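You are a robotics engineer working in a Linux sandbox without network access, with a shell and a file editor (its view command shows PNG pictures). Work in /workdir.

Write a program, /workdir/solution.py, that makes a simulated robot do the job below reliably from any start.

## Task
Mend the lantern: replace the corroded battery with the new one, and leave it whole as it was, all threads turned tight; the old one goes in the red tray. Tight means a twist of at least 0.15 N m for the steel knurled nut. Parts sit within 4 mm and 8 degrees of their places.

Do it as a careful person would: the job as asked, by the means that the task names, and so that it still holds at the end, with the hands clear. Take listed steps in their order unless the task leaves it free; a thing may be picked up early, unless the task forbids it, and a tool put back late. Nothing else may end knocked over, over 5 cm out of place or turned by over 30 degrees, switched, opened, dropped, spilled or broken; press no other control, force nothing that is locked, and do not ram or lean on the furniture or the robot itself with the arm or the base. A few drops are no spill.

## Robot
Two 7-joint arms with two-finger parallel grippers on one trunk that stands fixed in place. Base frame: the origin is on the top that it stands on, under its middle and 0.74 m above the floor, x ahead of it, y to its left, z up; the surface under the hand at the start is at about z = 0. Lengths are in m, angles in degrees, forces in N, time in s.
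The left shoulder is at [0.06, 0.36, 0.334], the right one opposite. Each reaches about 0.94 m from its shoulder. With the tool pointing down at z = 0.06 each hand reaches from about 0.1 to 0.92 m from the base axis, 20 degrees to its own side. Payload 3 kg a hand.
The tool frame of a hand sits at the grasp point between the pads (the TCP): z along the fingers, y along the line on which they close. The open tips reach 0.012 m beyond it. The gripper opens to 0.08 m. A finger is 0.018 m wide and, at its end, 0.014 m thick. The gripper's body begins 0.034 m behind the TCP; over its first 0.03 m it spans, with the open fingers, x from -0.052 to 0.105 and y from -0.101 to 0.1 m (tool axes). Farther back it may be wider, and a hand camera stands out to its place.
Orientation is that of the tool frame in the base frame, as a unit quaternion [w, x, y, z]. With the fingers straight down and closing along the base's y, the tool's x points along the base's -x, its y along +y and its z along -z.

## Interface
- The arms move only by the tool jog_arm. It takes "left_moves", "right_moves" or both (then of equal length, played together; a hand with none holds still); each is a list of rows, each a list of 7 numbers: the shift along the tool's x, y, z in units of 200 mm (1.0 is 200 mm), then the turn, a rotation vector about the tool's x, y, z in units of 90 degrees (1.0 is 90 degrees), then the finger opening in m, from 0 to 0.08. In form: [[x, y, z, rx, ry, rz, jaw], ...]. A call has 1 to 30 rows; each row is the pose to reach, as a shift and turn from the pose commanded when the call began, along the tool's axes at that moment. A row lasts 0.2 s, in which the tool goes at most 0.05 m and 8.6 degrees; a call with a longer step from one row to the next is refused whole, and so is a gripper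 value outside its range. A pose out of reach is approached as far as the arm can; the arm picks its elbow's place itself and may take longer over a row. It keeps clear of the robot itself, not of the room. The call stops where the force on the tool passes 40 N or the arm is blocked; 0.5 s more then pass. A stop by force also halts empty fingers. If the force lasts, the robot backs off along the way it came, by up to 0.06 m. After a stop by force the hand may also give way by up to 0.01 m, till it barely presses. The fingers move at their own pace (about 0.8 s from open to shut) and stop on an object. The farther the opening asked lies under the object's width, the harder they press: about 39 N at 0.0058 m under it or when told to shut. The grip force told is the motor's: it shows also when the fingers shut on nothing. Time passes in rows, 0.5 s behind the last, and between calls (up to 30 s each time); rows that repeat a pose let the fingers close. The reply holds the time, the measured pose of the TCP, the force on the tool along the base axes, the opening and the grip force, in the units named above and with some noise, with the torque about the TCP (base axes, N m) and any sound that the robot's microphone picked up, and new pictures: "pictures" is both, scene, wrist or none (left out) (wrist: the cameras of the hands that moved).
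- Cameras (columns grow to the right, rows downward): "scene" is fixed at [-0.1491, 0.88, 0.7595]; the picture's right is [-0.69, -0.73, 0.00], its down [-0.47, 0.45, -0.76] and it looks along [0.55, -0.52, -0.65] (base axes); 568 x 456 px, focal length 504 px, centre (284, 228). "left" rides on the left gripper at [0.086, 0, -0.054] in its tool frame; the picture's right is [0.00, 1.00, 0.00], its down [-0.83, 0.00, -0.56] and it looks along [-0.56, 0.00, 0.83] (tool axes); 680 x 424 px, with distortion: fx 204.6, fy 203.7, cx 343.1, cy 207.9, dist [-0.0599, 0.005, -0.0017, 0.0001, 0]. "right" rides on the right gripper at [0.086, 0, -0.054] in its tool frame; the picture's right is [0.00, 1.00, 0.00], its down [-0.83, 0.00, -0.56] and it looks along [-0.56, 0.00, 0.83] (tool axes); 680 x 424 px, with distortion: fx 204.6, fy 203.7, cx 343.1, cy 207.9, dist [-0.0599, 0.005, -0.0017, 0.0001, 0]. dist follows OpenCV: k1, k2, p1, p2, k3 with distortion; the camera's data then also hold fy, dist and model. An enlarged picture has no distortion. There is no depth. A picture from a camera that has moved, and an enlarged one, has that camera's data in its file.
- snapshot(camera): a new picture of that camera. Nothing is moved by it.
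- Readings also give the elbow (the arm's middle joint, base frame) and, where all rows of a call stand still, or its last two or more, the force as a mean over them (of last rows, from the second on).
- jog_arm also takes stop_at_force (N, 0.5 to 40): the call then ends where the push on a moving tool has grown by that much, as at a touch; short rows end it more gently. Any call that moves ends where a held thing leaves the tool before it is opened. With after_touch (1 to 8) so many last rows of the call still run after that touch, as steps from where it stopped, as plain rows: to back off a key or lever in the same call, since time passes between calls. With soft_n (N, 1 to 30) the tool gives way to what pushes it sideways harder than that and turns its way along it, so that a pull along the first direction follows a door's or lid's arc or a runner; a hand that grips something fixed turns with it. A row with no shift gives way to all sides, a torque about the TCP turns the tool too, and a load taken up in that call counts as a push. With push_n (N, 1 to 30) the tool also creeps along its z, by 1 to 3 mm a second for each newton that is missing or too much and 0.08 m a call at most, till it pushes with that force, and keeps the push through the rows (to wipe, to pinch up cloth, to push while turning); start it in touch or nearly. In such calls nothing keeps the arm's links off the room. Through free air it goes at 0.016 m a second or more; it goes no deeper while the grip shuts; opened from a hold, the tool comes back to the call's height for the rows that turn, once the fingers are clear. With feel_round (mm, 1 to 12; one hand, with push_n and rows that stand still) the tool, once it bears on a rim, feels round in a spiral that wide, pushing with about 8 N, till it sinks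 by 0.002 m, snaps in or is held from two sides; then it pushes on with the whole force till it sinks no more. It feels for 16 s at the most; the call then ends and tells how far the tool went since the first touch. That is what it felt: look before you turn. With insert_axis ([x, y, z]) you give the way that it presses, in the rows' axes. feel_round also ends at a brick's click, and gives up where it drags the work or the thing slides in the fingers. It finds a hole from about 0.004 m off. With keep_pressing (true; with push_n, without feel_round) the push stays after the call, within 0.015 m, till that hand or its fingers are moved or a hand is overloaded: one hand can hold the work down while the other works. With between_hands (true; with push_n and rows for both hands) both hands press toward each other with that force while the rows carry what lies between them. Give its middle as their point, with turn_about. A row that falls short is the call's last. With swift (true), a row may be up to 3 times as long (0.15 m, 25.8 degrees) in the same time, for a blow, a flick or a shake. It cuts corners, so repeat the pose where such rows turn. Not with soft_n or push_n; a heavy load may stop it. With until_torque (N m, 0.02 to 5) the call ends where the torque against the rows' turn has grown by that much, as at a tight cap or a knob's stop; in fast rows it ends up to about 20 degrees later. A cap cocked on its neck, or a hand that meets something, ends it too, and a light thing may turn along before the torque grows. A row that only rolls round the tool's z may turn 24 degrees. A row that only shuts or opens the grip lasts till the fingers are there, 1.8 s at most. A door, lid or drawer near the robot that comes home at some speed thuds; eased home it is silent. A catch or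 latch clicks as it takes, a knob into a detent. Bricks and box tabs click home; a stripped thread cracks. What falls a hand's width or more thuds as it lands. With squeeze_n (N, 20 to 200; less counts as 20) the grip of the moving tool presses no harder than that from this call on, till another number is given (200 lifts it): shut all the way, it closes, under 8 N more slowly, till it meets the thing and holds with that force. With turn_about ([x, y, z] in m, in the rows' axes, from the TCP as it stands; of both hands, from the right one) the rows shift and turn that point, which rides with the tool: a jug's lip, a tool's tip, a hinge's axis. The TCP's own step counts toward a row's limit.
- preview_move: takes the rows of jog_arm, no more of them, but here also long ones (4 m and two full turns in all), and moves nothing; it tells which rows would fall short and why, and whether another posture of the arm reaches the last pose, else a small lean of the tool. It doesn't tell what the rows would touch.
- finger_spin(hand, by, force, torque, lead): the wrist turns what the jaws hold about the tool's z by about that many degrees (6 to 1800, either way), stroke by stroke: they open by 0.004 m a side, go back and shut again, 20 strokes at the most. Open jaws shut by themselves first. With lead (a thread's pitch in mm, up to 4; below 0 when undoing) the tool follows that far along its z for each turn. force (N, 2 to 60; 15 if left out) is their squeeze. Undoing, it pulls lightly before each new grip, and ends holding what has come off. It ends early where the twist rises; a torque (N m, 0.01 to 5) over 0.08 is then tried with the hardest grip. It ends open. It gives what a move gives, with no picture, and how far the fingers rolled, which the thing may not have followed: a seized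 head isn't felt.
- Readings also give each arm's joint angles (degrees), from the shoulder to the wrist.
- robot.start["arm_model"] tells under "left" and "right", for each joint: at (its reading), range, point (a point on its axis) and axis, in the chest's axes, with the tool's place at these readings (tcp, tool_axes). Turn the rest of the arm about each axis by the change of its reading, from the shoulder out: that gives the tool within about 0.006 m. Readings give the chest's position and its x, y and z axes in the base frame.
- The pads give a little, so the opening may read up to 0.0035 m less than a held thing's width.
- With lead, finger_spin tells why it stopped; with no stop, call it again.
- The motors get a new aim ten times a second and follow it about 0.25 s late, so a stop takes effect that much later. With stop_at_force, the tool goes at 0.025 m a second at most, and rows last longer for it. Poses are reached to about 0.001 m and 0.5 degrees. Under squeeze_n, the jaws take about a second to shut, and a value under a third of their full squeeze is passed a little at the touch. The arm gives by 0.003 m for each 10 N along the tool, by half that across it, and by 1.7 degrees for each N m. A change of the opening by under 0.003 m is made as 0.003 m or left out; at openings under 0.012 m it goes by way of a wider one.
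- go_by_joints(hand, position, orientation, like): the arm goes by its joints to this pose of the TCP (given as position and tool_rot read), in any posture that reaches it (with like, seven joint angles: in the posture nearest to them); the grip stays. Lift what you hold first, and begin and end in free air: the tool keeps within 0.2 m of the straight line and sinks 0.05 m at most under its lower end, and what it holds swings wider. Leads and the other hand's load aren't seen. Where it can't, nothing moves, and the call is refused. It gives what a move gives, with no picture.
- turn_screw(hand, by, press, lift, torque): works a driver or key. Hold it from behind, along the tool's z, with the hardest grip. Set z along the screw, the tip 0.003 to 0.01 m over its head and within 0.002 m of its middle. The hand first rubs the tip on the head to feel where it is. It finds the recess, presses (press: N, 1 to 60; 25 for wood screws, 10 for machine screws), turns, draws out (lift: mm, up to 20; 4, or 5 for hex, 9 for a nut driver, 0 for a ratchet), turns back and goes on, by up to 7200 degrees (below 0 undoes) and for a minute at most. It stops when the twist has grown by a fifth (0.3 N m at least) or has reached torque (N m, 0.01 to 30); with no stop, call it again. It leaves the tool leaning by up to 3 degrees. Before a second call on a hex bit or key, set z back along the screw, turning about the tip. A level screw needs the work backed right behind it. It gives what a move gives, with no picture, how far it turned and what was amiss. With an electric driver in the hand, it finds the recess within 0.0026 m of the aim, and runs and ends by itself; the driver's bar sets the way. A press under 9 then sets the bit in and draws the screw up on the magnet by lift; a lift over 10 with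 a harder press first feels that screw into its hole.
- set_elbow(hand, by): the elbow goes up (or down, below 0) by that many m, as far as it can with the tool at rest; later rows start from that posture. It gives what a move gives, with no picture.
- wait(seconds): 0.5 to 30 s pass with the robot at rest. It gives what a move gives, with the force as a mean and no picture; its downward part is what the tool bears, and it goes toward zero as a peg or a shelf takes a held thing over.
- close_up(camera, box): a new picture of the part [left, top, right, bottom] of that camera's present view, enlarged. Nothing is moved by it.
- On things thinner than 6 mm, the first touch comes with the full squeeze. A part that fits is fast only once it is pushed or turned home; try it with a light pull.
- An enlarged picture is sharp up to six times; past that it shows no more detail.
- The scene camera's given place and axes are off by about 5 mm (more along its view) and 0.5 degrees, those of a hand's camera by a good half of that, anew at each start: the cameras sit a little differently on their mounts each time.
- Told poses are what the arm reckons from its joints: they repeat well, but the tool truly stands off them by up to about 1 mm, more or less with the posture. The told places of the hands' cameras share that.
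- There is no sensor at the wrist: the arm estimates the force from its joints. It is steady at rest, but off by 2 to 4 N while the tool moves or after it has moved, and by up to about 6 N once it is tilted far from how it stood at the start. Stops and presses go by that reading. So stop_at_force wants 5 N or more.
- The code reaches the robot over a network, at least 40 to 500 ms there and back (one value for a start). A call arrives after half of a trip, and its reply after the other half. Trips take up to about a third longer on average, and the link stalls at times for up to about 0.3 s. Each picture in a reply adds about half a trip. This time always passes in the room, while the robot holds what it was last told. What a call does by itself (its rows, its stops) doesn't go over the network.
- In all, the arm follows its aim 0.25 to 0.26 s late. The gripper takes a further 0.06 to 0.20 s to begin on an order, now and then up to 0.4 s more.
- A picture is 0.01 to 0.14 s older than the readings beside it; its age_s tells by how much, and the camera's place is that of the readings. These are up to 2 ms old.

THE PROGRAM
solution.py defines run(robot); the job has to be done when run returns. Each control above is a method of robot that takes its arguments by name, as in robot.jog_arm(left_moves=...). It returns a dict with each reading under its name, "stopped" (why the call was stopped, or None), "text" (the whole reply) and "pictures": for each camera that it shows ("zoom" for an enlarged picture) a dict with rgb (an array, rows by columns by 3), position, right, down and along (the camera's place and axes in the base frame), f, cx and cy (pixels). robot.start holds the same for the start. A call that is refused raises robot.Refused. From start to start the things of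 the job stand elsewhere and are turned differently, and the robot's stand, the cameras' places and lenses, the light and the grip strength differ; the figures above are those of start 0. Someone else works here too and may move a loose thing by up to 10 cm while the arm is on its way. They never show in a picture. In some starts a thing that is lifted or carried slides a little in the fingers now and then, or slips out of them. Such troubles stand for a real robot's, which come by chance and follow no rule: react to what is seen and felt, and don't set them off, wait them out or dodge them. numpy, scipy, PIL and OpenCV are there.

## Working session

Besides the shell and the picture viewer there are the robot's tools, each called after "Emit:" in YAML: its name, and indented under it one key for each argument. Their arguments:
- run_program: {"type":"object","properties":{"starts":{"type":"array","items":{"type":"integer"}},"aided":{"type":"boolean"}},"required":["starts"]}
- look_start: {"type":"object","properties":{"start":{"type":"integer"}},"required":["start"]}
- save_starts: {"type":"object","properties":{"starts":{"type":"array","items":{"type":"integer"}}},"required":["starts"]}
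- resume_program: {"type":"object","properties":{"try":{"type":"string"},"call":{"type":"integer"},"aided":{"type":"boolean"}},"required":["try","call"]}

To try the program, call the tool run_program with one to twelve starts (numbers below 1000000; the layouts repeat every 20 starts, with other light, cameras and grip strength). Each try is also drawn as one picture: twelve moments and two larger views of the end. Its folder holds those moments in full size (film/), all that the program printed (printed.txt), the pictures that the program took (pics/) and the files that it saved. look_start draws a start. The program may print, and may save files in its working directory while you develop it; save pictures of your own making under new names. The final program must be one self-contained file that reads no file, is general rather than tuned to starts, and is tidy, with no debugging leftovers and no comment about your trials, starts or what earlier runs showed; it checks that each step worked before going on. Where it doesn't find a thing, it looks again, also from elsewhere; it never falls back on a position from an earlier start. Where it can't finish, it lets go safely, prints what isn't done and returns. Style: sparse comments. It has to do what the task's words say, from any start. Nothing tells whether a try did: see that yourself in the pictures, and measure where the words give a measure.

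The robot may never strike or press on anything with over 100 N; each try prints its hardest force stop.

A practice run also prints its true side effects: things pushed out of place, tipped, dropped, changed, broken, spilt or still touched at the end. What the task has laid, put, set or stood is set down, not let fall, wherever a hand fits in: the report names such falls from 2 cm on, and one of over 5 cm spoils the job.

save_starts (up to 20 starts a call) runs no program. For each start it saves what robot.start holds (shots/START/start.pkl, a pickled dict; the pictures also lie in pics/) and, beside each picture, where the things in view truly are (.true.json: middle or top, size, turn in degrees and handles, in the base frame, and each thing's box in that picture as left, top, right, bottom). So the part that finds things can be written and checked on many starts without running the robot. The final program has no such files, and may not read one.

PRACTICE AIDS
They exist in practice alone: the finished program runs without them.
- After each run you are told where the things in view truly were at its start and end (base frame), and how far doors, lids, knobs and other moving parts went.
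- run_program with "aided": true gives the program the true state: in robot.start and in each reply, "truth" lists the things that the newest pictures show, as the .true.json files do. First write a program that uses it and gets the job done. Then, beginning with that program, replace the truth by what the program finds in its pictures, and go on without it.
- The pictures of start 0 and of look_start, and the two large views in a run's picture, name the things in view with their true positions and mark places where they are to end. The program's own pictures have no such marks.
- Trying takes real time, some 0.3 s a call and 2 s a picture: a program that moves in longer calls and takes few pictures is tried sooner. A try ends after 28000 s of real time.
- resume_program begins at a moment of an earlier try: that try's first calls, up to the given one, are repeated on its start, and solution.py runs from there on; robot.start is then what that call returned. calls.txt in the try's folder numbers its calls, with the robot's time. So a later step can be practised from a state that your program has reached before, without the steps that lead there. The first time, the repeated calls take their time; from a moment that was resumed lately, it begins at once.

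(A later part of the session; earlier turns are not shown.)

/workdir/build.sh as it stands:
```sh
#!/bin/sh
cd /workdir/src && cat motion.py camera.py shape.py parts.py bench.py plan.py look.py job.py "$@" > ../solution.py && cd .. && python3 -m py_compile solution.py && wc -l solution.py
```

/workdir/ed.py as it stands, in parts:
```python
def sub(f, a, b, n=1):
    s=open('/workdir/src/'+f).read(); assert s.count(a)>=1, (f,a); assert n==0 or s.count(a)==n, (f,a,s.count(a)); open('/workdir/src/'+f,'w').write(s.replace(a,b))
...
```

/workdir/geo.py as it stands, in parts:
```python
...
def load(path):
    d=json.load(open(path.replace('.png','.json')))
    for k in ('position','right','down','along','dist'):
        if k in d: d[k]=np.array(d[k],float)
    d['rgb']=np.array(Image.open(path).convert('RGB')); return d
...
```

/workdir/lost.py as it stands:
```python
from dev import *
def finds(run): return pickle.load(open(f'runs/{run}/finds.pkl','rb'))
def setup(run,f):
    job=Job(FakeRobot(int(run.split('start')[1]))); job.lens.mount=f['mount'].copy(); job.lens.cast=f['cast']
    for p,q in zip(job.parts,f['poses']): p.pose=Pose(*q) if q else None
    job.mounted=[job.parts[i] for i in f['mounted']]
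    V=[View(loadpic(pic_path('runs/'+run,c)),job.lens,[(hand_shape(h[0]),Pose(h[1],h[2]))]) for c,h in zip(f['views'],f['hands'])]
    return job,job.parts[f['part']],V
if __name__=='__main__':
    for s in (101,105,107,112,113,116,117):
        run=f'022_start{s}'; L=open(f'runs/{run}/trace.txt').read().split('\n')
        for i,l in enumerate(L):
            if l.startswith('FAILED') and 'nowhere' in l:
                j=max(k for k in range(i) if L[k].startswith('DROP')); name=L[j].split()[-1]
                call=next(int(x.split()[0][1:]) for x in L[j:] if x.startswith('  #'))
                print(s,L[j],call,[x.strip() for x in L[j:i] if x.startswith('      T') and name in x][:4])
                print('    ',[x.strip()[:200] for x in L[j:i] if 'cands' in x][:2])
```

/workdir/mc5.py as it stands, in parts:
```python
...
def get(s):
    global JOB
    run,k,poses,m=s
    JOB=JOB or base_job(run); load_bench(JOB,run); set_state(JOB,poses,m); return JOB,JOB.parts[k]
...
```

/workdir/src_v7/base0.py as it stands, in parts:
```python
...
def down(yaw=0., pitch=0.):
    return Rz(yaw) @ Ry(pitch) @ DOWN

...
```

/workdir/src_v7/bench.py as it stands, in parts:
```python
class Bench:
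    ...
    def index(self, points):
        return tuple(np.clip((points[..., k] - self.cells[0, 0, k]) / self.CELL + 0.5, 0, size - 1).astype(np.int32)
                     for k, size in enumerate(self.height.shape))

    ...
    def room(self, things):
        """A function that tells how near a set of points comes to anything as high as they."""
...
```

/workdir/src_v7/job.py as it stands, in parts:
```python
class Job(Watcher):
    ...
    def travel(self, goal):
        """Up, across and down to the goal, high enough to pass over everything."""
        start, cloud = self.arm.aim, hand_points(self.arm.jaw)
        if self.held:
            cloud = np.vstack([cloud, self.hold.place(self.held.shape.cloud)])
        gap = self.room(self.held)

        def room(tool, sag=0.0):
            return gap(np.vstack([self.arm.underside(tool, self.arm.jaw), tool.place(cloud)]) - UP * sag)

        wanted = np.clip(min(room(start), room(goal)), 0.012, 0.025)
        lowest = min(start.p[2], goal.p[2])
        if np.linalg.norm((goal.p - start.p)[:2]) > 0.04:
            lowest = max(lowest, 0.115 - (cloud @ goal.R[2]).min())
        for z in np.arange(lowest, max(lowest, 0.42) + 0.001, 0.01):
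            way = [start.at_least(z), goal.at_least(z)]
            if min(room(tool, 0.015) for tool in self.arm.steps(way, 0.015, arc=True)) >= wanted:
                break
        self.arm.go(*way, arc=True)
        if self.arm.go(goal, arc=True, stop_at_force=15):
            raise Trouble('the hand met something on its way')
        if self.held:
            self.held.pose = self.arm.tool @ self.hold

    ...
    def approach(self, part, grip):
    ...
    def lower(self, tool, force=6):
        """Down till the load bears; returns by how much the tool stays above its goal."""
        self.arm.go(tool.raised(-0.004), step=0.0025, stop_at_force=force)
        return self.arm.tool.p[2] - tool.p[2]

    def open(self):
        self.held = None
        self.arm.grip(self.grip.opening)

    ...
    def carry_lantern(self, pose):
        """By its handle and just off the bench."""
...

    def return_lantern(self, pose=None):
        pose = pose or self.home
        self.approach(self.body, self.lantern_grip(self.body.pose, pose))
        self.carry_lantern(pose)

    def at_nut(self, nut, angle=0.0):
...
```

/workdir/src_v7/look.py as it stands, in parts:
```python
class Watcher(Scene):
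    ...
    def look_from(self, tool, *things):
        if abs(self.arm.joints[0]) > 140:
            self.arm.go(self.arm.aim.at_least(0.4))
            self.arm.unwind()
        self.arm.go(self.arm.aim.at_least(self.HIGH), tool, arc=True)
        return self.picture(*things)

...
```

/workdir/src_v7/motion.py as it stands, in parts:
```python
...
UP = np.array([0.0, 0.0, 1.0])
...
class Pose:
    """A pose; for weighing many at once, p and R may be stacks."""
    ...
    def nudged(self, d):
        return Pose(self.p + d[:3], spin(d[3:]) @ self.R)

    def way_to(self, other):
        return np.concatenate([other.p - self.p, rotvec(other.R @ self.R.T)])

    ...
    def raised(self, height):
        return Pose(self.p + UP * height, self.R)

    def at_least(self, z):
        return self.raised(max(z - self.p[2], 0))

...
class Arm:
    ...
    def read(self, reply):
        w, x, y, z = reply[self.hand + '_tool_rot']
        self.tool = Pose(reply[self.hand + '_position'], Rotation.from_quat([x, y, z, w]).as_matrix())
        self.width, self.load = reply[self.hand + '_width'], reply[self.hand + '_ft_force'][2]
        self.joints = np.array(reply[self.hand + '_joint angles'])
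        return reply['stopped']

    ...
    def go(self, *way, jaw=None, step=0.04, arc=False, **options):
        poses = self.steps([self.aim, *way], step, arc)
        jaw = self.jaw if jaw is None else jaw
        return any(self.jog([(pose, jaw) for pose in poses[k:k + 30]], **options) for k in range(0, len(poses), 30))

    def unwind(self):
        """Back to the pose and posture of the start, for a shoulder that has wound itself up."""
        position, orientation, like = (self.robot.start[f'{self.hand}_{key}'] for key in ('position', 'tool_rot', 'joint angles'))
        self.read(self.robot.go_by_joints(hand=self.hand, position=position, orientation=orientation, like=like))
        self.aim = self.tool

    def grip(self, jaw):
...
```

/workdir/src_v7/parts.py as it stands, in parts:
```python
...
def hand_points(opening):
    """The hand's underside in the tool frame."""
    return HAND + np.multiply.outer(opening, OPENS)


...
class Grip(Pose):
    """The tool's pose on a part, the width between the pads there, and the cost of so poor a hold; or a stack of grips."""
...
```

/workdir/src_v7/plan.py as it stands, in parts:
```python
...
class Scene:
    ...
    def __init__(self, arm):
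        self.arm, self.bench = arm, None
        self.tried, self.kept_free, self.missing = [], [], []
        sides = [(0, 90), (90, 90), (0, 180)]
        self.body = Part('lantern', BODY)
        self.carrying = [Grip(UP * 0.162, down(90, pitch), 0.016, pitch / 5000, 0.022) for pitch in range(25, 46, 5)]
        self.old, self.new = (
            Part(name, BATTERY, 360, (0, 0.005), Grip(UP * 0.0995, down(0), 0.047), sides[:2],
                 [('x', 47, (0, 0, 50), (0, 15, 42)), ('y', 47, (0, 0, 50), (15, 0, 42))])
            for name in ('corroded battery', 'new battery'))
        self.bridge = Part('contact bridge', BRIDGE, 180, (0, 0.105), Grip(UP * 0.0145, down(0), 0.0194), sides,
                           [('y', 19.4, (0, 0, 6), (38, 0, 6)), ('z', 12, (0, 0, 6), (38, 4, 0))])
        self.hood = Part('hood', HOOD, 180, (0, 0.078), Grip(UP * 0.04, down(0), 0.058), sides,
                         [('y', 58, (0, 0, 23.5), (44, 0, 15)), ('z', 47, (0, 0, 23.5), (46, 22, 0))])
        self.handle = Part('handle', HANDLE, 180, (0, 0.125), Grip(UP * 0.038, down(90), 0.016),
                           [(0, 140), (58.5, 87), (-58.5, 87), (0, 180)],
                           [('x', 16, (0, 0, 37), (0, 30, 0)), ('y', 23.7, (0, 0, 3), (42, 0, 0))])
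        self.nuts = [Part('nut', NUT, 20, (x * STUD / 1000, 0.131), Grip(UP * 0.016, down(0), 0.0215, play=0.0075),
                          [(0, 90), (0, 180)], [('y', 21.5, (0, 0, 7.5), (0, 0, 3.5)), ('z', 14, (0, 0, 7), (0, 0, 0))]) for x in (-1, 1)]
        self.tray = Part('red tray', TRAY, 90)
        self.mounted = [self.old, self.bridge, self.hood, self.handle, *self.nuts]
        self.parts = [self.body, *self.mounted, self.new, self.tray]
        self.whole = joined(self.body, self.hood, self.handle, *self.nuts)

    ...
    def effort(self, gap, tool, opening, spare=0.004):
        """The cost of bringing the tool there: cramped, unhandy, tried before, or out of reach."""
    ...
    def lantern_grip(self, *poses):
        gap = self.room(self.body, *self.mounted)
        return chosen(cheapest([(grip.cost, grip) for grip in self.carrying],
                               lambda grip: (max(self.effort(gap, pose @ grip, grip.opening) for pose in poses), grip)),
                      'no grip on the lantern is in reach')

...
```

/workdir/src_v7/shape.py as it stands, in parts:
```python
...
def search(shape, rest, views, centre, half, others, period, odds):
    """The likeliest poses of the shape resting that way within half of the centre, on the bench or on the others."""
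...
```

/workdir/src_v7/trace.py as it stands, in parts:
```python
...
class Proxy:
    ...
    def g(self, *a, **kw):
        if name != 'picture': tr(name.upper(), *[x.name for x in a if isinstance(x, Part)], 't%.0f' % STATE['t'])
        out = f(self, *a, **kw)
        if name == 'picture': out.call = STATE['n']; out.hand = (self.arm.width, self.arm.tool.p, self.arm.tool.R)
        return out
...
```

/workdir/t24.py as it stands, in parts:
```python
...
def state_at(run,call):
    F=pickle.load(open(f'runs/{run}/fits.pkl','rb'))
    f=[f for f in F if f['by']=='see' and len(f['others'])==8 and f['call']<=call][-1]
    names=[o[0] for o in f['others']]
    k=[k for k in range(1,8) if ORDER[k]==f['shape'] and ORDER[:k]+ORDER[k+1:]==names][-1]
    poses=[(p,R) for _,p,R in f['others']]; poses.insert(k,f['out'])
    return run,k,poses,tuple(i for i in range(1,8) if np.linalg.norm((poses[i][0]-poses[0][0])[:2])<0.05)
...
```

```bash
cd /workdir && cat > t29.py <<'E'
import re,glob,numpy as np
for d in sorted(glob.glob('runs/03[156]_start*')):
    L=open(d+'/trace.txt').read()
    Q=[(int(m[1]),m[2],*map(int,m[3].split())) for m in re.finditer(r'#(\d+) t\d+ (\w+).* q \[([-\d ]+)\]',L)]
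    q=np.array([x[2:] for x in Q])
    print(d[5:],'q1 min',q[:,0].min(),'max',q[:,0].max(),'n<-110',(q[:,0]<-110).sum(),'n<-125',(q[:,0]<-125).sum(),'unwinds',sum(x[1].startswith('go_') for x in Q),'short',L.count('fell short'), 'end yaw', re.findall(r'fit LIDDED.*yaw (\S+)',L.split('RETURN_LANTERN')[-2] if 'RETURN_LANTERN' in L else 'fit LIDDED yaw x')[-1:], 'work', re.findall(r'fit WHOLE calibrate (\[.*?\] yaw \S+)',L)[:1])
E
python3 t29.py; sed -n 1,40p mc5.py
```

```text
031_start161 q1 min -94 max 3 n<-110 0 n<-125 0 unwinds 0 short 0 end yaw ['-107.9'] work []
031_start162 q1 min -64 max 29 n<-110 0 n<-125 0 unwinds 0 short 0 end yaw ['-102.9'] work []
031_start163 q1 min -84 max 32 n<-110 0 n<-125 0 unwinds 0 short 0 end yaw ['-124.5'] work []
031_start164 q1 min -99 max 10 n<-110 0 n<-125 0 unwinds 0 short 0 end yaw ['-120.9'] work []
031_start165 q1 min -82 max 62 n<-110 0 n<-125 0 unwinds 0 short 0 end yaw ['-107.9'] work []
031_start166 q1 min -157 max 25 n<-110 12 n<-125 10 unwinds 0 short 0 end yaw ['-110.0'] work []
031_start167 q1 min -156 max 17 n<-110 12 n<-125 7 unwinds 0 short 0 end yaw ['-134.8'] work []
031_start168 q1 min -158 max 4 n<-110 25 n<-125 21 unwinds 0 short 0 end yaw ['-99.8'] work []
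031_start169 q1 min -137 max 23 n<-110 4 n<-125 4 unwinds 0 short 0 end yaw ['-132.3'] work []
031_start170 q1 min -117 max 34 n<-110 2 n<-125 0 unwinds 0 short 0 end yaw ['-111.2'] work []
031_start171 q1 min -96 max 21 n<-110 0 n<-125 0 unwinds 0 short 0 end yaw ['-105.5'] work []
031_start172 q1 min -162 max 42 n<-110 18 n<-125 17 unwinds 0 short 1 end yaw ['-114.1'] work []
035_start173 q1 min -87 max 45 n<-110 0 n<-125 0 unwinds 0 short 0 end yaw ['x'] work []
035_start174 q1 min -151 max 60 n<-110 10 n<-125 10 unwinds 0 short 0 end yaw ['-126.0'] work []
035_start175 q1 min -154 max 9 n<-110 18 n<-125 12 unwinds 0 short 0 end yaw ['-118.1'] work []
035_start176 q1 min -96 max 62 n<-110 0 n<-125 0 unwinds 0 short 0 end yaw ['-137.2'] work []
035_start177 q1 min -160 max 12 n<-110 34 n<-125 27 unwinds 1 short 0 end yaw ['-111.9'] work []
035_start178 q1 min -87 max 50 n<-110 0 n<-125 0 unwinds 0 short 0 end yaw ['x'] work []
036_start179 q1 min -157 max 30 n<-110 13 n<-125 10 unwinds 1 short 0 end yaw ['-98.9'] work []
036_start180 q1 min -152 max 9 n<-110 6 n<-125 3 unwinds 0 short 0 end yaw ['-119.2'] work []
036_start192 q1 min -111 max 13 n<-110 1 n<-125 0 unwinds 0 short 0 end yaw ['-106.1'] work []
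036_start193 q1 min -85 max 30 n<-110 0 n<-125 0 unwinds 0 short 0 end yaw ['-107.7'] work []
036_start194 q1 min -153 max 21 n<-110 33 n<-125 19 unwinds 0 short 0 end yaw ['-122.1'] work []
036_start195 q1 min -164 max 22 n<-110 22 n<-125 20 unwinds 0 short 2 end yaw ['x'] work []
036_start196 q1 min -78 max 42 n<-110 0 n<-125 0 unwinds 0 short 0 end yaw ['-112.2'] work []
036_start197 q1 min -52 max 43 n<-110 0 n<-125 0 unwinds 0 short 0 end yaw ['-119.3'] work []
036_start198 q1 min -164 max 20 n<-110 48 n<-125 44 unwinds 0 short 8 end yaw [] work []
036_start199 q1 min -100 max 32 n<-110 0 n<-125 0 unwinds 0 short 0 end yaw ['-107.6'] work []
036_start200 q1 min -102 max 64 n<-110 0 n<-125 0 unwinds 0 short 0 end yaw ['-109.2'] work []
036_start211 q1 min -104 max 23 n<-110 0 n<-125 0 unwinds 0 short 0 end yaw ['-104.6'] work []
from lost import *
import sys, dev
from multiprocessing import Pool
def base_job(run):
    k=int(run.split('start')[1]); job=Job(FakeRobot(k)); load_bench(job,run); return job
def load_bench(job,run):
    st=FakeRobot(int(run.split('start')[1])).start; job.arm=Arm(type('R',(),{'start':st})(),'left')
    b=Bench.__new__(Bench); b.cells=grid(job.arm.shoulder[:2] + [0.3, 0.0], (0.36, 0.55), b.CELL, 0.0); b.height=pickle.load(open(f'runs/{run}/height.pkl','rb')); job.bench=b
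ORDER=['BODY','BATTERY','BRIDGE','HOOD','HANDLE','NUT','NUT','BATTERY','HOLLOW_TRAY']
def states(run):
    F=pickle.load(open(f'runs/{run}/fits.pkl','rb')); out={}
    for f in F:
        if f['by'] not in('see','sight') or len(f['others'])!=8 or f['out'][0][2]>0.003 or f['shape'] in('TRAY',): continue
        names=[o[0] for o in f['others']]
        ks=[k for k in range(1,8) if ORDER[k]==f['shape'] and ORDER[:k]+ORDER[k+1:]==names]
        if not ks or ks[-1]==1: continue
        k=ks[-1]; poses=[(p,R) for _,p,R in f['others']]; poses.insert(k,f['out'])
        m=tuple(i for i in range(1,8) if np.linalg.norm((poses[i][0]-poses[0][0])[:2])<0.05)
        out[k,m,f['by']=='sight' and 7 not in m and k==7]=(k,poses,m)
    return list(out.values())
def set_state(job,poses,m):
    for p,q in zip(job.parts,poses): p.pose=Pose(*q)
    job.mounted=[job.parts[i] for i in m]; job.tight=[]
def sample(runs,n,seed=0):
    rng=np.random.default_rng(seed); S=[]; job=base_job(runs[0])
    for run in runs:
        load_bench(job,run)
        for k,poses,m in states(run):
            set_state(job,poses,m); part=job.parts[k]; h=np.max([job.bench.height,*[job.bench.cover(*t) for t in job.things(part)]],0)
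            a,b=[(q.p-job.arm.shoulder)[:2] for q in (job.body.pose,part.pose)]; got=0
            while got<n:
                t=np.clip(rng.uniform(-0.1,1.25),0,1); r=np.hypot(*a)*(1-t)+np.hypot(*b)*t; an=heading(a)*(1-t)+heading(b)*t
                xy=job.arm.shoulder[:2]+turn('z',an)[:2,0]*r+rng.normal(0,0.04,2)
                rest=part.rests[0 if rng.random()<(0.1 if k==7 else 0.35) else rng.integers(1,len(part.rests))]
                pose=standing(*xy,0,rng.uniform(0,360))@rest; c=job.bench.cover(part.shape,pose)>0
                if np.all(h[c]<0.0045) and h[c].min()>0: pose=pose.raised(0.004)
                elif np.any(h[c]>0): continue
                P=list(poses); P[k]=(pose.p,pose.R); S.append((run,k,P,m)); got+=1
    return S
JOB=None
```

```bash
cd /workdir && cat > t29.py <<'E'
import re,glob,numpy as np
n=0
for d in sorted(glob.glob('runs/0[23][0-9]_start*')):
    try: L=open(d+'/trace.txt').read()
    except: continue
    if int(d[5:8])<27: continue
    n+=1
    Q=[(int(m[1]),m[2],'15}' in m[0],'out of reach' in m[0],np.array(m[3].split(),int),re.search(r'\[(.*?)\] yaw',m[0])[1]) for m in re.finditer(r'#(\d+) t\d+ (\w+).* q \[([-\d ]+)\].*',L)]
    for a,b,c in zip(Q,Q[1:],Q[2:]):
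        if (c[2] and not b[2] and a[4][0]<-110) or (b[3] and a[4][0]>-160): print(d[5:],b[0],a[4],b[4],c[4],'SHORT'*b[3],a[5],'->',b[5])
print(n)
E
python3 t29.py | cut -c1-150; grep -h -B1 -A1 "go_" runs/036_start179/trace.txt | cut -c1-330
```

```text
027_start132 235 [-114  -76   49] [-61 -41  62] [-62 -38  64]  0.2513, 0.5913, 0.3301 -> 0.3717, 0.4169, 0.1752
027_start132 379 [-30 -80 114] [-26 -80 109] [-26 -80 109] SHORT 0.3496, 0.2209, 0.0919 -> 0.3376, 0.2009, 0.112
027_start132 382 [-26 -80 109] [-25 -75 106] [-32 -46  72] SHORT 0.3377, 0.2009, 0.112 -> 0.3303, 0.1897, 0.1223
027_start135 188 [-148  -50  109] [-61 -37  61] [-61 -37  61]  0.4199, 0.6955, 0.0979 -> 0.3837, 0.4156, 0.1779
027_start137 373 [-116  -45   95] [-109  -51   60] [-116  -39   75]  0.4042, 0.5604, 0.1192 -> 0.2465, 0.6252, 0.2139
027_start137 380 [-112  -42   70] [-64 -54  72] [-71 -50  86]  0.2471, 0.6251, 0.1638 -> 0.2651, 0.3166, 0.1929
028_start144 281 [-153  -47  114] [-77 -56  75] [-80 -54  80]  0.4197, 0.6943, 0.0762 -> 0.4104, 0.4153, 0.1867
028_start144 324 [-114  -50   98] [-56 -51  53] [-56 -50  55]  0.4495, 0.5301, 0.1192 -> 0.4079, 0.3714, 0.2744
028_start144 360 [-157  -44  105] [-66 -56  68] [-66 -55  70]  0.15, 0.6654, 0.0599 -> 0.408, 0.3708, 0.2147
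028_start145 157 [-134  -37  107] [-54 -47  52] [-54 -47  52]  0.3446, 0.6048, 0.0762 -> 0.3716, 0.4065, 0.2221
028_start148 242 [-113  -60   94] [-63 -63  55] [-63 -62  57]  0.4197, 0.5447, 0.1199 -> 0.3817, 0.3863, 0.2738
028_start148 261 [-139  -34  122] [-64 -53  68] [-65 -51  71]  0.3443, 0.5599, 0.0343 -> 0.3817, 0.3877, 0.1894
028_start148 278 [-153  -50  116] [-64 -59  64] [-64 -57  67]  0.4059, 0.6953, 0.0597 -> 0.3819, 0.3878, 0.2156
028_start151 241 [-148  -33  115] [-36 -44  34] [-36 -42  34]  0.4651, 0.6493, 0.1199 -> 0.3838, 0.3775, 0.2749
029_start152 224 [-150  -42  116] [-18 -65  56] [-32 -52  95]  0.4245, 0.6622, 0.075 -> 0.2992, 0.1276, 0.2891
029_start153 345 [-112  -81   61] [-104  -80   92] [-106  -80   98]  0.4143, 0.5315, 0.3293 -> 0.3599, 0.5604, 0.1286
029_start153 364 [-113  -83   62] [-164  -89   91] [-164  -98   91]  0.4491, 0.5152, 0.3303 -> 0.4256, 0.6439, 0.1297
029_start153 372 [-141  -50   99] [-142  -38  104] [-152  -46  116]  0.345, 0.5532, 0.1793 -> 0.3388, 0.5527, 0.1823
029_start155 314 [-122  -64  105] [-25 -67  79] [-35 -56  98]  0.4265, 0.5625, 0.0612 -> 0.3007, 0.1354, 0.1669
029_start158 242 [-139  -26  121] [-157  -18  112] [-164  -34  122]  0.413, 0.5501, 0.0689 -> 0.3854, 0.6839, 0.1539
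029_start158 700 [-150  -62  109] [-68 -56  74] [-69 -54  77]  0.1941, 0.6659, 0.0344 -> 0.4121, 0.3602, 0.1904
029_start158 721 [-160  -32  125] [-67 -59  70] [-68 -58  72]  0.3761, 0.6657, 0.06 -> 0.4125, 0.3602, 0.2151
029_start158 880 [-144  -43  123] [-70 -31  62] [-71 -31  62]  0.4322, 0.5935, 0.036 -> 0.4267, 0.4449, 0.1996
029_start159 332 [-125  -73   50] [-139  -35   80] [-160  -29  104]  0.2086, 0.6311, 0.3298 -> 0.1526, 0.6726, 0.127
029_start159 340 [-159  -57  110] [-61 -60  71] [-62 -58  74]  0.1525, 0.6732, 0.0344 -> 0.3804, 0.3572, 0.1884
031_start166 375 [-148  -48  117] [-60 -46  58] [-61 -44  60]  0.3604, 0.6499, 0.0363 -> 0.3841, 0.4106, 0.2101
031_start166 458 [-148  -49  120] [-86 -47  67] [-86 -47  68]  0.4353, 0.6361, 0.0367 -> 0.379, 0.5059, 0.2013
031_start167 273 [-120  -48   69] [-155  -20  112] [-154  -21  110]  0.4343, 0.6463, 0.3293 -> 0.404, 0.7095, 0.1589
031_start167 281 [-152  -38  110] [-54 -59  51] [-54 -58  52]  0.4053, 0.7089, 0.1196 -> 0.3763, 0.3688, 0.2752
031_start167 415 [-120   10   38] [-69 -43  65] [-70 -41  67]  0.1659, 0.6647, 0.0576 -> 0.4208, 0.4136, 0.2124
031_start168 242 [-111  -57   95] [-60 -61  54] [-59 -60  55]  0.435, 0.5291, 0.1195 -> 0.3817, 0.3811, 0.2748
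031_start168 261 [-140  -33  123] [-63 -54  68] [-64 -52  71]  0.3454, 0.5589, 0.0346 -> 0.3822, 0.3812, 0.1899
031_start168 282 [-153  -50  115] [-62 -59  65] [-63 -57  67]  0.4059, 0.6949, 0.0603 -> 0.3817, 0.3795, 0.2131
031_start168 317 [-145  -44  118] [-56 -48  59] [-56 -46  60]  0.3612, 0.6203, 0.0353 -> 0.3822, 0.3822, 0.2102
031_start168 402 [-147  -44  124] [-80 -53  67] [-80 -53  68]  0.45, 0.6048, 0.0362 -> 0.3763, 0.471, 0.2015
031_start172 280 [-126  -16   54] [-80 -30   8] [-88  -2  11]  0.1037, 0.6792, 0.1226 -> 0.1122, 0.6791, 0.2482
031_start172 368 [-154  -60  115] [-54 -46  58] [-55 -44  59]  0.3908, 0.7104, 0.0362 -> 0.3865, 0.3795, 0.2103
031_start172 451 [-155  -58  110] [-79 -46  67] [-79 -46  68]  0.165, 0.6652, 0.0358 -> 0.3956, 0.4663, 0.2003
035_start174 491 [-140  -30  126] [-68 -43  64] [-70 -40  67]  0.4489, 0.5298, 0.0578 -> 0.4191, 0.414, 0.2126
035_start174 508 [-144  -40  119] [-50 -46  56] [-50 -44  58]  0.3429, 0.6048, 0.0358 -> 0.3809, 0.367, 0.2105
035_start175 296 [-152  -51  116] [-71 -51  61] [-74 -46  70]  0.4355, 0.6806, 0.0586 -> 0.4193, 0.4207, 0.2525
035_start175 346 [-120  -63   69] [-134  -38   95] [-147  -42  113]  0.4707, 0.5962, 0.33 -> 0.4485, 0.6623, 0.1868
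035_start175 354 [-150  -49  118] [-78 -56  73] [-79 -56  74]  0.4494, 0.663, 0.0584 -> 0.418, 0.4198, 0.2006
035_start177 417 [-151  -51  118] [-69 -57  64] [-70 -56  66]  0.4058, 0.6658, 0.0356 -> 0.3743, 0.4248, 0.2113
035_start177 492 [-117  -74   67] [-98 -61  80] [-98 -61  80]  0.48, 0.5518, 0.3297 -> 0.3982, 0.4672, 0.2163
035_start177 525 [-123  -72   71] [-146  -58  103] [-150  -61  110]  0.5405, 0.5553, 0.3301 -> 0.5346, 0.6491, 0.1294
035_start177 532 [-152  -64  114] [-144  -53  100] [-150  -58  110]  0.5507, 0.6362, 0.0391 -> 0.4645, 0.6227, 0.1337
036_start179 296 [-153  -48  114] [-73 -49  68] [-74 -48  70]  0.3703, 0.6908, 0.0592 -> 0.4193, 0.415, 0.2135
036_start180 346 [-127   10   39] [-75 -46  66] [-76 -44  68]  0.1405, 0.6706, 0.0573 -> 0.4141, 0.4394, 0.2136
036_start194 252 [-135   38  115] [-153   49  111] [-133   56   80]  0.378, 0.4103, 0.1649 -> 0.341, 0.5401, 0.1869
036_start194 260 [-127   57   70] [-121   55  110] [-120   53  108]  0.34, 0.5406, 0.0345 -> 0.3854, 0.3667, 0.1893
036_start194 269 [-136   42  117] [-131   27   86] [-112   31   63]  0.3787, 0.4108, 0.1796 -> 0.3996, 0.6804, 0.1763
036_start194 287 [-137   40  118] [-134   14  107] [-84  16  54]  0.3789, 0.411, 0.1781 -> 0.4502, 0.5394, 0.1774
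036_start195 201 [-148  -48  109] [-58 -36  59] [-58 -36  59]  0.4207, 0.6899, 0.0978 -> 0.3844, 0.4067, 0.1777
036_start195 229 [-147  -56  100] [-69 -55  70] [-71 -52  75]  0.1609, 0.6598, 0.0748 -> 0.3833, 0.4067, 0.1877
036_start195 291 [-156  -54  110] [-64 -52  71] [-64 -51  73]  0.1603, 0.6609, 0.0354 -> 0.3992, 0.364, 0.1892
036_start195 374 [-153  -51  116] [-73 -51  64] [-76 -47  72]  0.4205, 0.6895, 0.058 -> 0.4256, 0.4218, 0.2434
036_start198 241 [-114   -4   92] [-51 -43  53] [-51 -42  54]  0.42, 0.5195, 0.1197 -> 0.4309, 0.3432, 0.2741
036_start198 269 [-134   24  124] [-164   99   98] [-164   99   98] SHORT 0.4271, 0.3892, 0.1791 -> 0.239, 0.6352, 0.1679
036_start198 301 [-163   92  116] [-157   83   89] [-156   79   86]  0.2137, 0.6516, 0.2706 -> 0.2117, 0.6703, 0.1211
036_start198 308 [-158   79   80] [-101   56  114] [-72  22  84]  0.2008, 0.6531, 0.0662 -> 0.3315, 0.1928, 0.2209
52
  #311 t724 jog8  [0.4102, 0.6204, 0.4001] yaw -21.4 tilt 0.3 f [0.8, 2.0, 0.6] tz 0.0 w 0.036 q [-100  -38   51]  
  #312 t727 go_0 {'hand': 'left', 'position': [0.3149, 0.4766, 0.3967], 'orientation': [0.0, -0.001, 1.0, 0.0], 'like': [-20.7, -52.5, -2.9, 152.8, -2.3, 79.7, -22.0]} [0.3151, 0.4765, 0.3966] yaw 0.2 tilt 0.1 f [0.3, 2.8, 1.7] tz 0.0 w 0.036 q [-20 -52  -3]  
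  #313 t732 jog18  [0.4595, 0.6712, 0.3309] yaw -133.6 tilt 0.3 f [0.2, -0.6, 3.9] tz 0.07 w 0.036 q [ 12 -10 -48]  
```

```bash
cd /workdir && sed -n 40,60p mc5.py; cat > t30.py <<'E'
from t24 import *
import glob,re
for d in sorted(glob.glob('runs/03[156]_start*')):
    run=d[5:]; L=open(d+'/trace.txt').read()
    if 'RETURN_LANTERN' not in L: continue
    F=pickle.load(open(d+'/fits.pkl','rb'))
    call=int(re.findall(r'#(\d+) ',L[:L.index('RETURN_LANTERN',L.rindex('WRENCH'))])[-1])
    job,part=get(state_at(run,call))
    lid=[f for f in F if f['shape']=='LIDDED']; home,work=Pose(*lid[0]['out']),Pose(*lid[1]['out'])
    gap=job.room(job.body,*job.mounted)
    G=[Grip(UP * 0.162, down(90, pitch), 0.016, pitch / 5000, 0.022) for pitch in (0,25,30,35,40,45)]
    print(run,*['%s %4.0f %s'%((p.p[:2]*1000).round().astype(int),p.yaw,' '.join('%.1f'%job.effort(gap,p@g,g.opening) for g in G).replace('inf',' - ')) for p in (home,work,job.body.pose)],sep=' | ')
E
python3 t30.py
```

```text
JOB=None
def get(s):
    global JOB
    run,k,poses,m=s
    JOB=JOB or base_job(run); load_bench(JOB,run); set_state(JOB,poses,m); return JOB,JOB.parts[k]
def chain(s):
    job,part=get(s); log=[]
    for n in range(8):
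        t=time.process_time()
        try: g,place=job.next_grip(part)
        except Trouble: return ('park%d' if job.in_reach(part) else 'reach%d')%n,log
        t=time.process_time()-t
        if g is part.grip: return 'ok%d'%n,log
        if place:
            rel,rest=place; log.append(('re',rel.apart(rest)[1],np.degrees(lean_of((rel@g).R)),rest.p,t,float(job.effort(job.room(part),part.pose@g,g.opening)))); part.pose=rest
        else:
            tool=part.pose@g; y=tool.R[:,1]
            sk=min((0,15,-15,30,-30),key=lambda k:-max(np.abs((turn('z',k)@part.pose.R).T@y))if part not in job.nuts or abs((part.pose.R.T@y)[2])>0.7 else abs((turn('z',k)@part.pose.R)[:,2]@y))
            c=Pose(tool.p); log.append(('sk',sk,0,tool.p,t,float(job.effort(job.room(part),tool,g.opening)))); part.pose=c.turned(sk)@c.inverse()@part.pose
    return 'loop',log
def table(S,R):
031_start161 | [254 403]  -83  -   -  0.0 0.0 0.0 0.0 | [353 504]  -83 0.0 0.0 0.0 0.0 0.0 0.2 | [352 506] -108 0.0 0.0 0.0 0.0 0.0 0.0
031_start162 | [264 404]  -49  -   -  0.0 0.0 0.0 0.0 | [375 424]  -69 0.0 0.0 0.0 0.0 0.0  -  | [372 420] -103 0.0 0.0 0.0 0.0 0.1  - 
031_start163 | [291 385]  -82  -  0.0 0.0 0.0 0.0 0.0 | [360 436]  -82 0.0 0.0 0.0 0.0 0.0  -  | [376 438] -124 0.0 0.0 0.0 0.0 0.5  - 
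031_start164 | [312 416]  -98  -  0.0 0.0 0.0 0.0 0.0 | [413 417]  -98 0.0 0.0 0.1 0.3  -   -  | [405 411] -121 0.0 0.0 0.1 0.3  -   - 
031_start165 | [262 355] -105  -   -  0.0 0.0 0.0 0.0 | [374 407]  -85 0.0 0.0 0.0 0.0 0.2  -  | [382 411] -108 0.0 0.0 0.0 0.2  -   - 
031_start166 | [294 431]  -78  -  0.0 0.0 0.0 0.0 0.0 | [365 453]  -78 0.0 0.0 0.0 0.0 0.0  -  | [365 472] -110 0.0 0.0 0.0 0.0 0.3  - 
031_start167 | [288 403] -105  -  0.0 0.0 0.0 0.0 0.0 | [377 413]  -95 0.0 0.0 0.0 0.0 0.3  -  | [392 415] -135 0.0 0.0 0.0 0.0 0.0 0.2
031_start168 | [319 426]  -79  -  0.0 0.0 0.0 0.0 0.0 | [370 425]  -79 0.0 0.0 0.0 0.0 0.0  -  | [373 426] -100 0.0 0.0 0.0 0.0 0.1  - 
031_start169 | [287 371] -107  -  0.0 0.0 0.0 0.0 0.0 | [386 412] -107 0.0 0.0 0.0 0.0 0.5  -  | [379 400] -132 0.0 0.0 0.0 0.0 0.0 0.5
031_start170 | [282 399]  -69  -  0.0 0.0 0.0 0.0 0.0 | [383 408]  -89 0.0 0.0 0.0 0.0 0.3  -  | [393 424] -111 0.0 0.0 0.1 0.3  -   - 
031_start171 | [309 372]  -81  -  0.0 0.0 0.0 0.0 0.0 | [370 421]  -81 0.0 0.0 0.0 0.0 0.0  -  | [364 409] -105  -  0.0 0.0 0.0 0.0  - 
031_start172 | [322 417]  -79  -  0.0 0.0 0.0 0.0 0.1 | [373 417]  -79 0.0 0.0 0.0 0.0 0.2  -  | [382 429] -114 0.0 0.0 0.1 0.3  -   - 
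035_start174 | [296 409]  -89  -  0.0 0.0 0.0 0.0 0.0 | [376 409]  -89 0.0 0.0 0.0 0.0 0.0  -  | [375 413] -126 0.0 0.0 0.0 0.0 0.2  - 
035_start175 | [251 396]  -63  -   -  0.0 0.0 0.0 0.0 | [371 407]  -83 0.0 0.0 0.0 0.0 0.0  -  | [380 414] -118 0.0 0.0 0.0 0.0 0.3  - 
035_start176 | [298 361] -109  -  0.0 0.0 0.0 0.0 0.0 | [388 412] -109 0.0 0.0 0.0 0.0 0.5  -  | [397 421] -137 0.0 0.0 0.0 0.0 0.1 0.3
035_start177 | [264 412]  -98  -   -  0.0 0.0 0.0 0.0 | [364 464]  -78 0.0 0.0 0.0 0.0 0.0  -  | [359 474] -112 0.0 0.0 0.0 0.0 0.0  - 
036_start179 | [258 382]  -84  -   -  0.0 0.0 0.0 0.0 | [377 403]  -84 0.0 0.0 0.0 0.0 0.2  -  | [366 402]  -99 0.0 0.0 0.0 0.0 0.2  - 
036_start180 | [308 405]  -96  -  0.0 0.0 0.0 0.0 0.0 | [368 425]  -76 0.0 0.0 0.0 0.0 0.1  -  | [372 437] -119 0.0 0.0 0.0 0.1 5.8  - 
036_start192 | [322 418]  -79  -  0.0 0.0 0.0 0.0 0.1 | [371 428]  -79 0.0 0.0 0.0 0.0 0.2  -  | [377 429] -106 0.0 0.0 0.0 0.2  -   - 
036_start193 | [309 422]  -92  -  0.0 0.0 0.0 0.0 0.0 | [369 422]  -82 0.0 0.0 0.0 0.0 0.0  -  | [374 420] -108 0.0 0.0 0.0 0.0 0.2  - 
036_start194 | [296 410]  -89  -  0.0 0.0 0.0 0.0 0.0 | [376 411]  -89 0.0 0.0 0.0 0.0 0.0  -  | [387 413] -122 0.0 0.0 0.0 0.1 5.8  - 
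036_start196 | [298 360] -109  -  0.0 0.0 0.0 0.0 0.0 | [378 409]  -90 0.0 0.0 0.0 0.0 0.0  -  | [374 409] -112 0.0 0.0 0.0 0.0 0.0  - 
036_start197 | [264 412]  -98  -   -  0.0 0.0 0.0 0.0 | [365 443]  -78 0.0 0.0 0.0 0.0 0.0  -  | [371 451] -119 0.0 0.0 0.0 0.0 0.3  - 
036_start198 | [268 363]  -71  -   -  0.0 0.0 0.0 0.0 | [427 385]  -91 0.0 0.0 0.3  -   -   -  | [429 391] -120 0.0 0.3  -   -   -   - 
036_start199 | [257 382]  -84  -   -  0.0 0.0 0.0 0.0 | [378 403]  -84 0.0 0.0 0.0 0.0 0.2  -  | [374 412] -108 0.0 0.0 0.0 0.1 5.8  - 
036_start200 | [309 405]  -96  -  0.0 0.0 0.0 0.0 0.0 | [369 425]  -76 0.0 0.0 0.0 0.0 0.1  -  | [363 430] -109 0.0 0.0 0.0 0.0 0.3  - 
036_start211 | [309 372]  -81  -  0.0 0.0 0.0 0.0 0.0 | [370 421]  -82 0.0 0.0 0.0 0.0 0.0  -  | [364 424] -105 0.0 0.0 0.0 0.0 0.0  - 
```

```bash
cd /workdir && grep -l "red tray is not" runs/*/trace.txt | tr '\n' ' '; grep -h "^!! Trouble the .* is not where" runs/03[16]*/trace.txt | sort | uniq -c; cat > e8.py <<'E'
from ed import *
sub('motion.py','''    def unwind(self):
        """Back to the pose and posture of the start, for a shoulder that has wound itself up."""
        position, orientation, like = (self.robot.start[f'{self.hand}_{key}'] for key in ('position', 'tool_rot', 'joint angles'))
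        self.read(self.robot.go_by_joints(hand=self.hand, position=position, orientation=orientation, like=like))
        self.aim = self.tool
''','''    def unwind(self, limit):
        """Back to the pose and posture of the start, if the shoulder has wound itself up beyond the limit."""
        if abs(self.joints[0]) > limit:
            self.go(self.aim.at_least(0.4))
            position, orientation, like = (self.robot.start[f'{self.hand}_{key}'] for key in ('position', 'tool_rot', 'joint angles'))
            self.read(self.robot.go_by_joints(hand=self.hand, position=position, orientation=orientation, like=like))
            self.aim = self.tool
''')
sub('look.py','''        if abs(self.arm.joints[0]) > 140:
            self.arm.go(self.arm.aim.at_least(0.4))
            self.arm.unwind()
''','''        self.arm.unwind(140)
''')
sub('job.py','''        start, cloud = self.arm.aim, hand_points(self.arm.jaw)
''','''        self.arm.unwind(160)
        start, cloud = self.arm.aim, hand_points(self.arm.jaw)
''')
sub('job.py','''        lowest = min(start.p[2], goal.p[2])
''','''        lowest = start.p[2] if self.held else min(start.p[2], goal.p[2])
''')
sub('job.py','''        self.arm.go(tool.raised(-0.004), step=0.0025, stop_at_force=force)
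''','''        self.arm.go(*map(tool.raised, np.linspace(0.002, -0.004, 6)), step=0.0025, stop_at_force=force)
''')
sub('job.py','''    def return_lantern(self, pose=None):
        pose = pose or self.home
        self.approach(self.body, self.lantern_grip(self.body.pose, pose))
        self.carry_lantern(pose)
''','''    def bring_lantern(self, pose):
        self.approach(self.body, self.lantern_grip(self.body.pose, pose))
        self.carry_lantern(pose)

    def return_lantern(self, pose=None):
        """Where no one grip serves all the way, it is taken anew halfway."""
        pose = pose or self.home
        try:
            self.lantern_grip(self.body.pose, pose)
        except Trouble:
            self.bring_lantern(self.body.pose.nudged(self.body.pose.way_to(pose) / 2))
        self.bring_lantern(pose)
''')
sub('plan.py',"0.016, pitch / 5000, 0.022) for pitch in range(25, 46, 5)]","0.016, pitch / 5000 + (pitch < 25), 0.022) for pitch in range(15, 46, 5)]")
E
python3 e8.py; python3 pv.py v/a.png 3 0.75 036_start195 469 471 473
```

```text
runs/022_start101/trace.txt       2 !! Trouble the contact bridge is not where it was
      1 !! Trouble the hood is not where it was
      4 !! Trouble the nut is not where it was
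```

View /workdir/v/a.png

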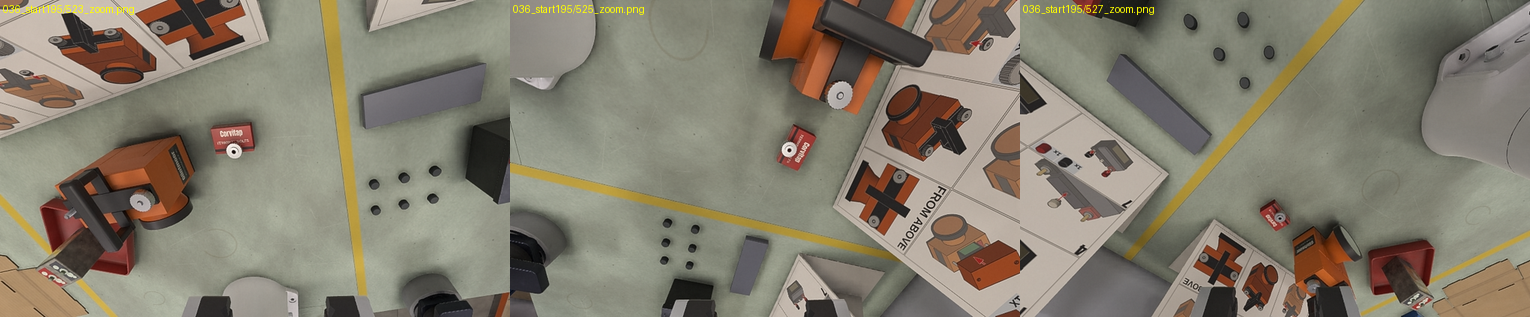

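```bash
cd /workdir && python3 - <<'E'
import cv2,numpy as np
I=[]
for n,(x,y) in ((523,(312,190)),(525,(380,197)),(527,(340,286))):
    im=cv2.imread(f'runs/036_start195/pics/{n}_zoom.png'); I.append(cv2.resize(im[y-45:y+45,x-50:x+50],None,fx=4,fy=4,interpolation=cv2.INTER_CUBIC))
cv2.imwrite('v/a.png',np.hstack(I))
E
ls runs/036_start195 | head -20; ls runs/036_start195/pics | tail -5; cat shots/15/pics/*scene*.true.json | python3 -c "
import json,sys
d=json.load(sys.stdin)
for t in (d if isinstance(d,list) else d.get('things',d)): print({k:v for k,v in t.items() if k!='box'})" | cut -c1-200
```

```text
calls.txt
film
film.png
finds.pkl
fits.pkl
height.pkl
pics
printed.txt
solution.py
trace.txt
531_zoom.png
533_zoom.json
533_zoom.png
536_zoom.json
536_zoom.png
{'name': 'orange lantern', 'centre': [0.23, 0.386, 0.074], 'size': [0.104, 0.104, 0.147], 'yaw': -63.0, 'tilt': 0, 'foot_top_z': [0.0, 0.147]}
{'name': 'new battery', 'centre': [0.21, 0.269, 0.053], 'size': [0.047, 0.047, 0.106], 'yaw': -88.0, 'tilt': 0, 'foot_top_z': [0.0, 0.106]}
{'name': 'lantern hood', 'centre': [0.251, 0.396, 0.101], 'size': [0.106, 0.058, 0.047], 'yaw': -63.0, 'tilt': 0, 'foot_top_z': [0.078, 0.125]}
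{'name': 'lantern handle', 'centre': [0.251, 0.396, 0.147], 'size': [0.104, 0.084, 0.044], 'yaw': -63.0, 'tilt': 0, 'foot_top_z': [0.125, 0.169]}
{'name': 'steel knurled nut', 'centre': [0.232, 0.434, 0.138], 'size': [0.022, 0.022, 0.014], 'yaw': -63.0, 'tilt': 0, 'foot_top_z': [0.131, 0.145]}
{'name': 'steel knurled nut', 'centre': [0.27, 0.358, 0.138], 'size': [0.022, 0.022, 0.014], 'yaw': -63.0, 'tilt': 0, 'foot_top_z': [0.131, 0.145]}
{'name': 'scrap tray', 'top': [0.302, 0.586, 0.004], 'size': [0.124, 0.124], 'yaw': -119.0}
{'name': 'leaflet', 'centre': [0.582, -0.12, 0.133], 'size': [0.42, 0.193, 0.265], 'yaw': -90.0, 'tilt': 0, 'foot_top_z': [0.0, 0.265]}
{'name': 'long valve cover', 'centre': [0.398, 0.03, 0.007], 'size': [0.147, 0.044, 0.015], 'yaw': -90.0, 'tilt': 0, 'foot_top_z': [0.0, 0.015]}
{'name': 'red bolt carton', 'centre': [0.408, 0.284, 0.01], 'size': [0.055, 0.036, 0.019], 'yaw': -98.0, 'tilt': 0, 'foot_top_z': [0.0, 0.019]}
{'name': 'flat brown box left front ear', 'centre': [0.078, 0.821, 0.002], 'handles': [[0.088, 0.798, 0.002]], 'moves': 'turns', 'axis': [-1.0, 0.0, 0.0], 'pivot': [0.077, 0.85, 0.002], 'now': -0.0, '
{'name': 'leaflet', 'centre': [0.593, 0.418, 0.133], 'size': [0.42, 0.193, 0.265], 'yaw': -88.0, 'tilt': 0, 'foot_top_z': [0.0, 0.265]}
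{'name': 'rubber valve cap', 'centre': [0.283, 0.094, 0.006], 'size': [0.014, 0.014, 0.011], 'yaw': -90.0, 'tilt': 0, 'foot_top_z': [0.0, 0.011]}
{'name': 'rubber valve cap', 'centre': [0.283, 0.048, 0.006], 'size': [0.014, 0.014, 0.011], 'yaw': -90.0, 'tilt': 0, 'foot_top_z': [0.0, 0.011]}
{'name': 'flat brown box inner wall', 'centre': [0.183, 0.77, 0.002], 'handles': [[0.183, 0.755, 0.002]], 'moves': 'turns', 'axis': [-1.0, 0.0, 0.0], 'pivot': [0.183, 0.793, 0.002], 'now': 0.0, 'shut_
{'name': 'flat brown box wall top', 'centre': [0.183, 0.796, 0.002], 'moves': 'turns', 'axis': [-1.0, 0.0, 0.0], 'pivot': [0.183, 0.8, 0.002], 'now': -0.0, 'shut_open': [90.0, 0.0]}
```

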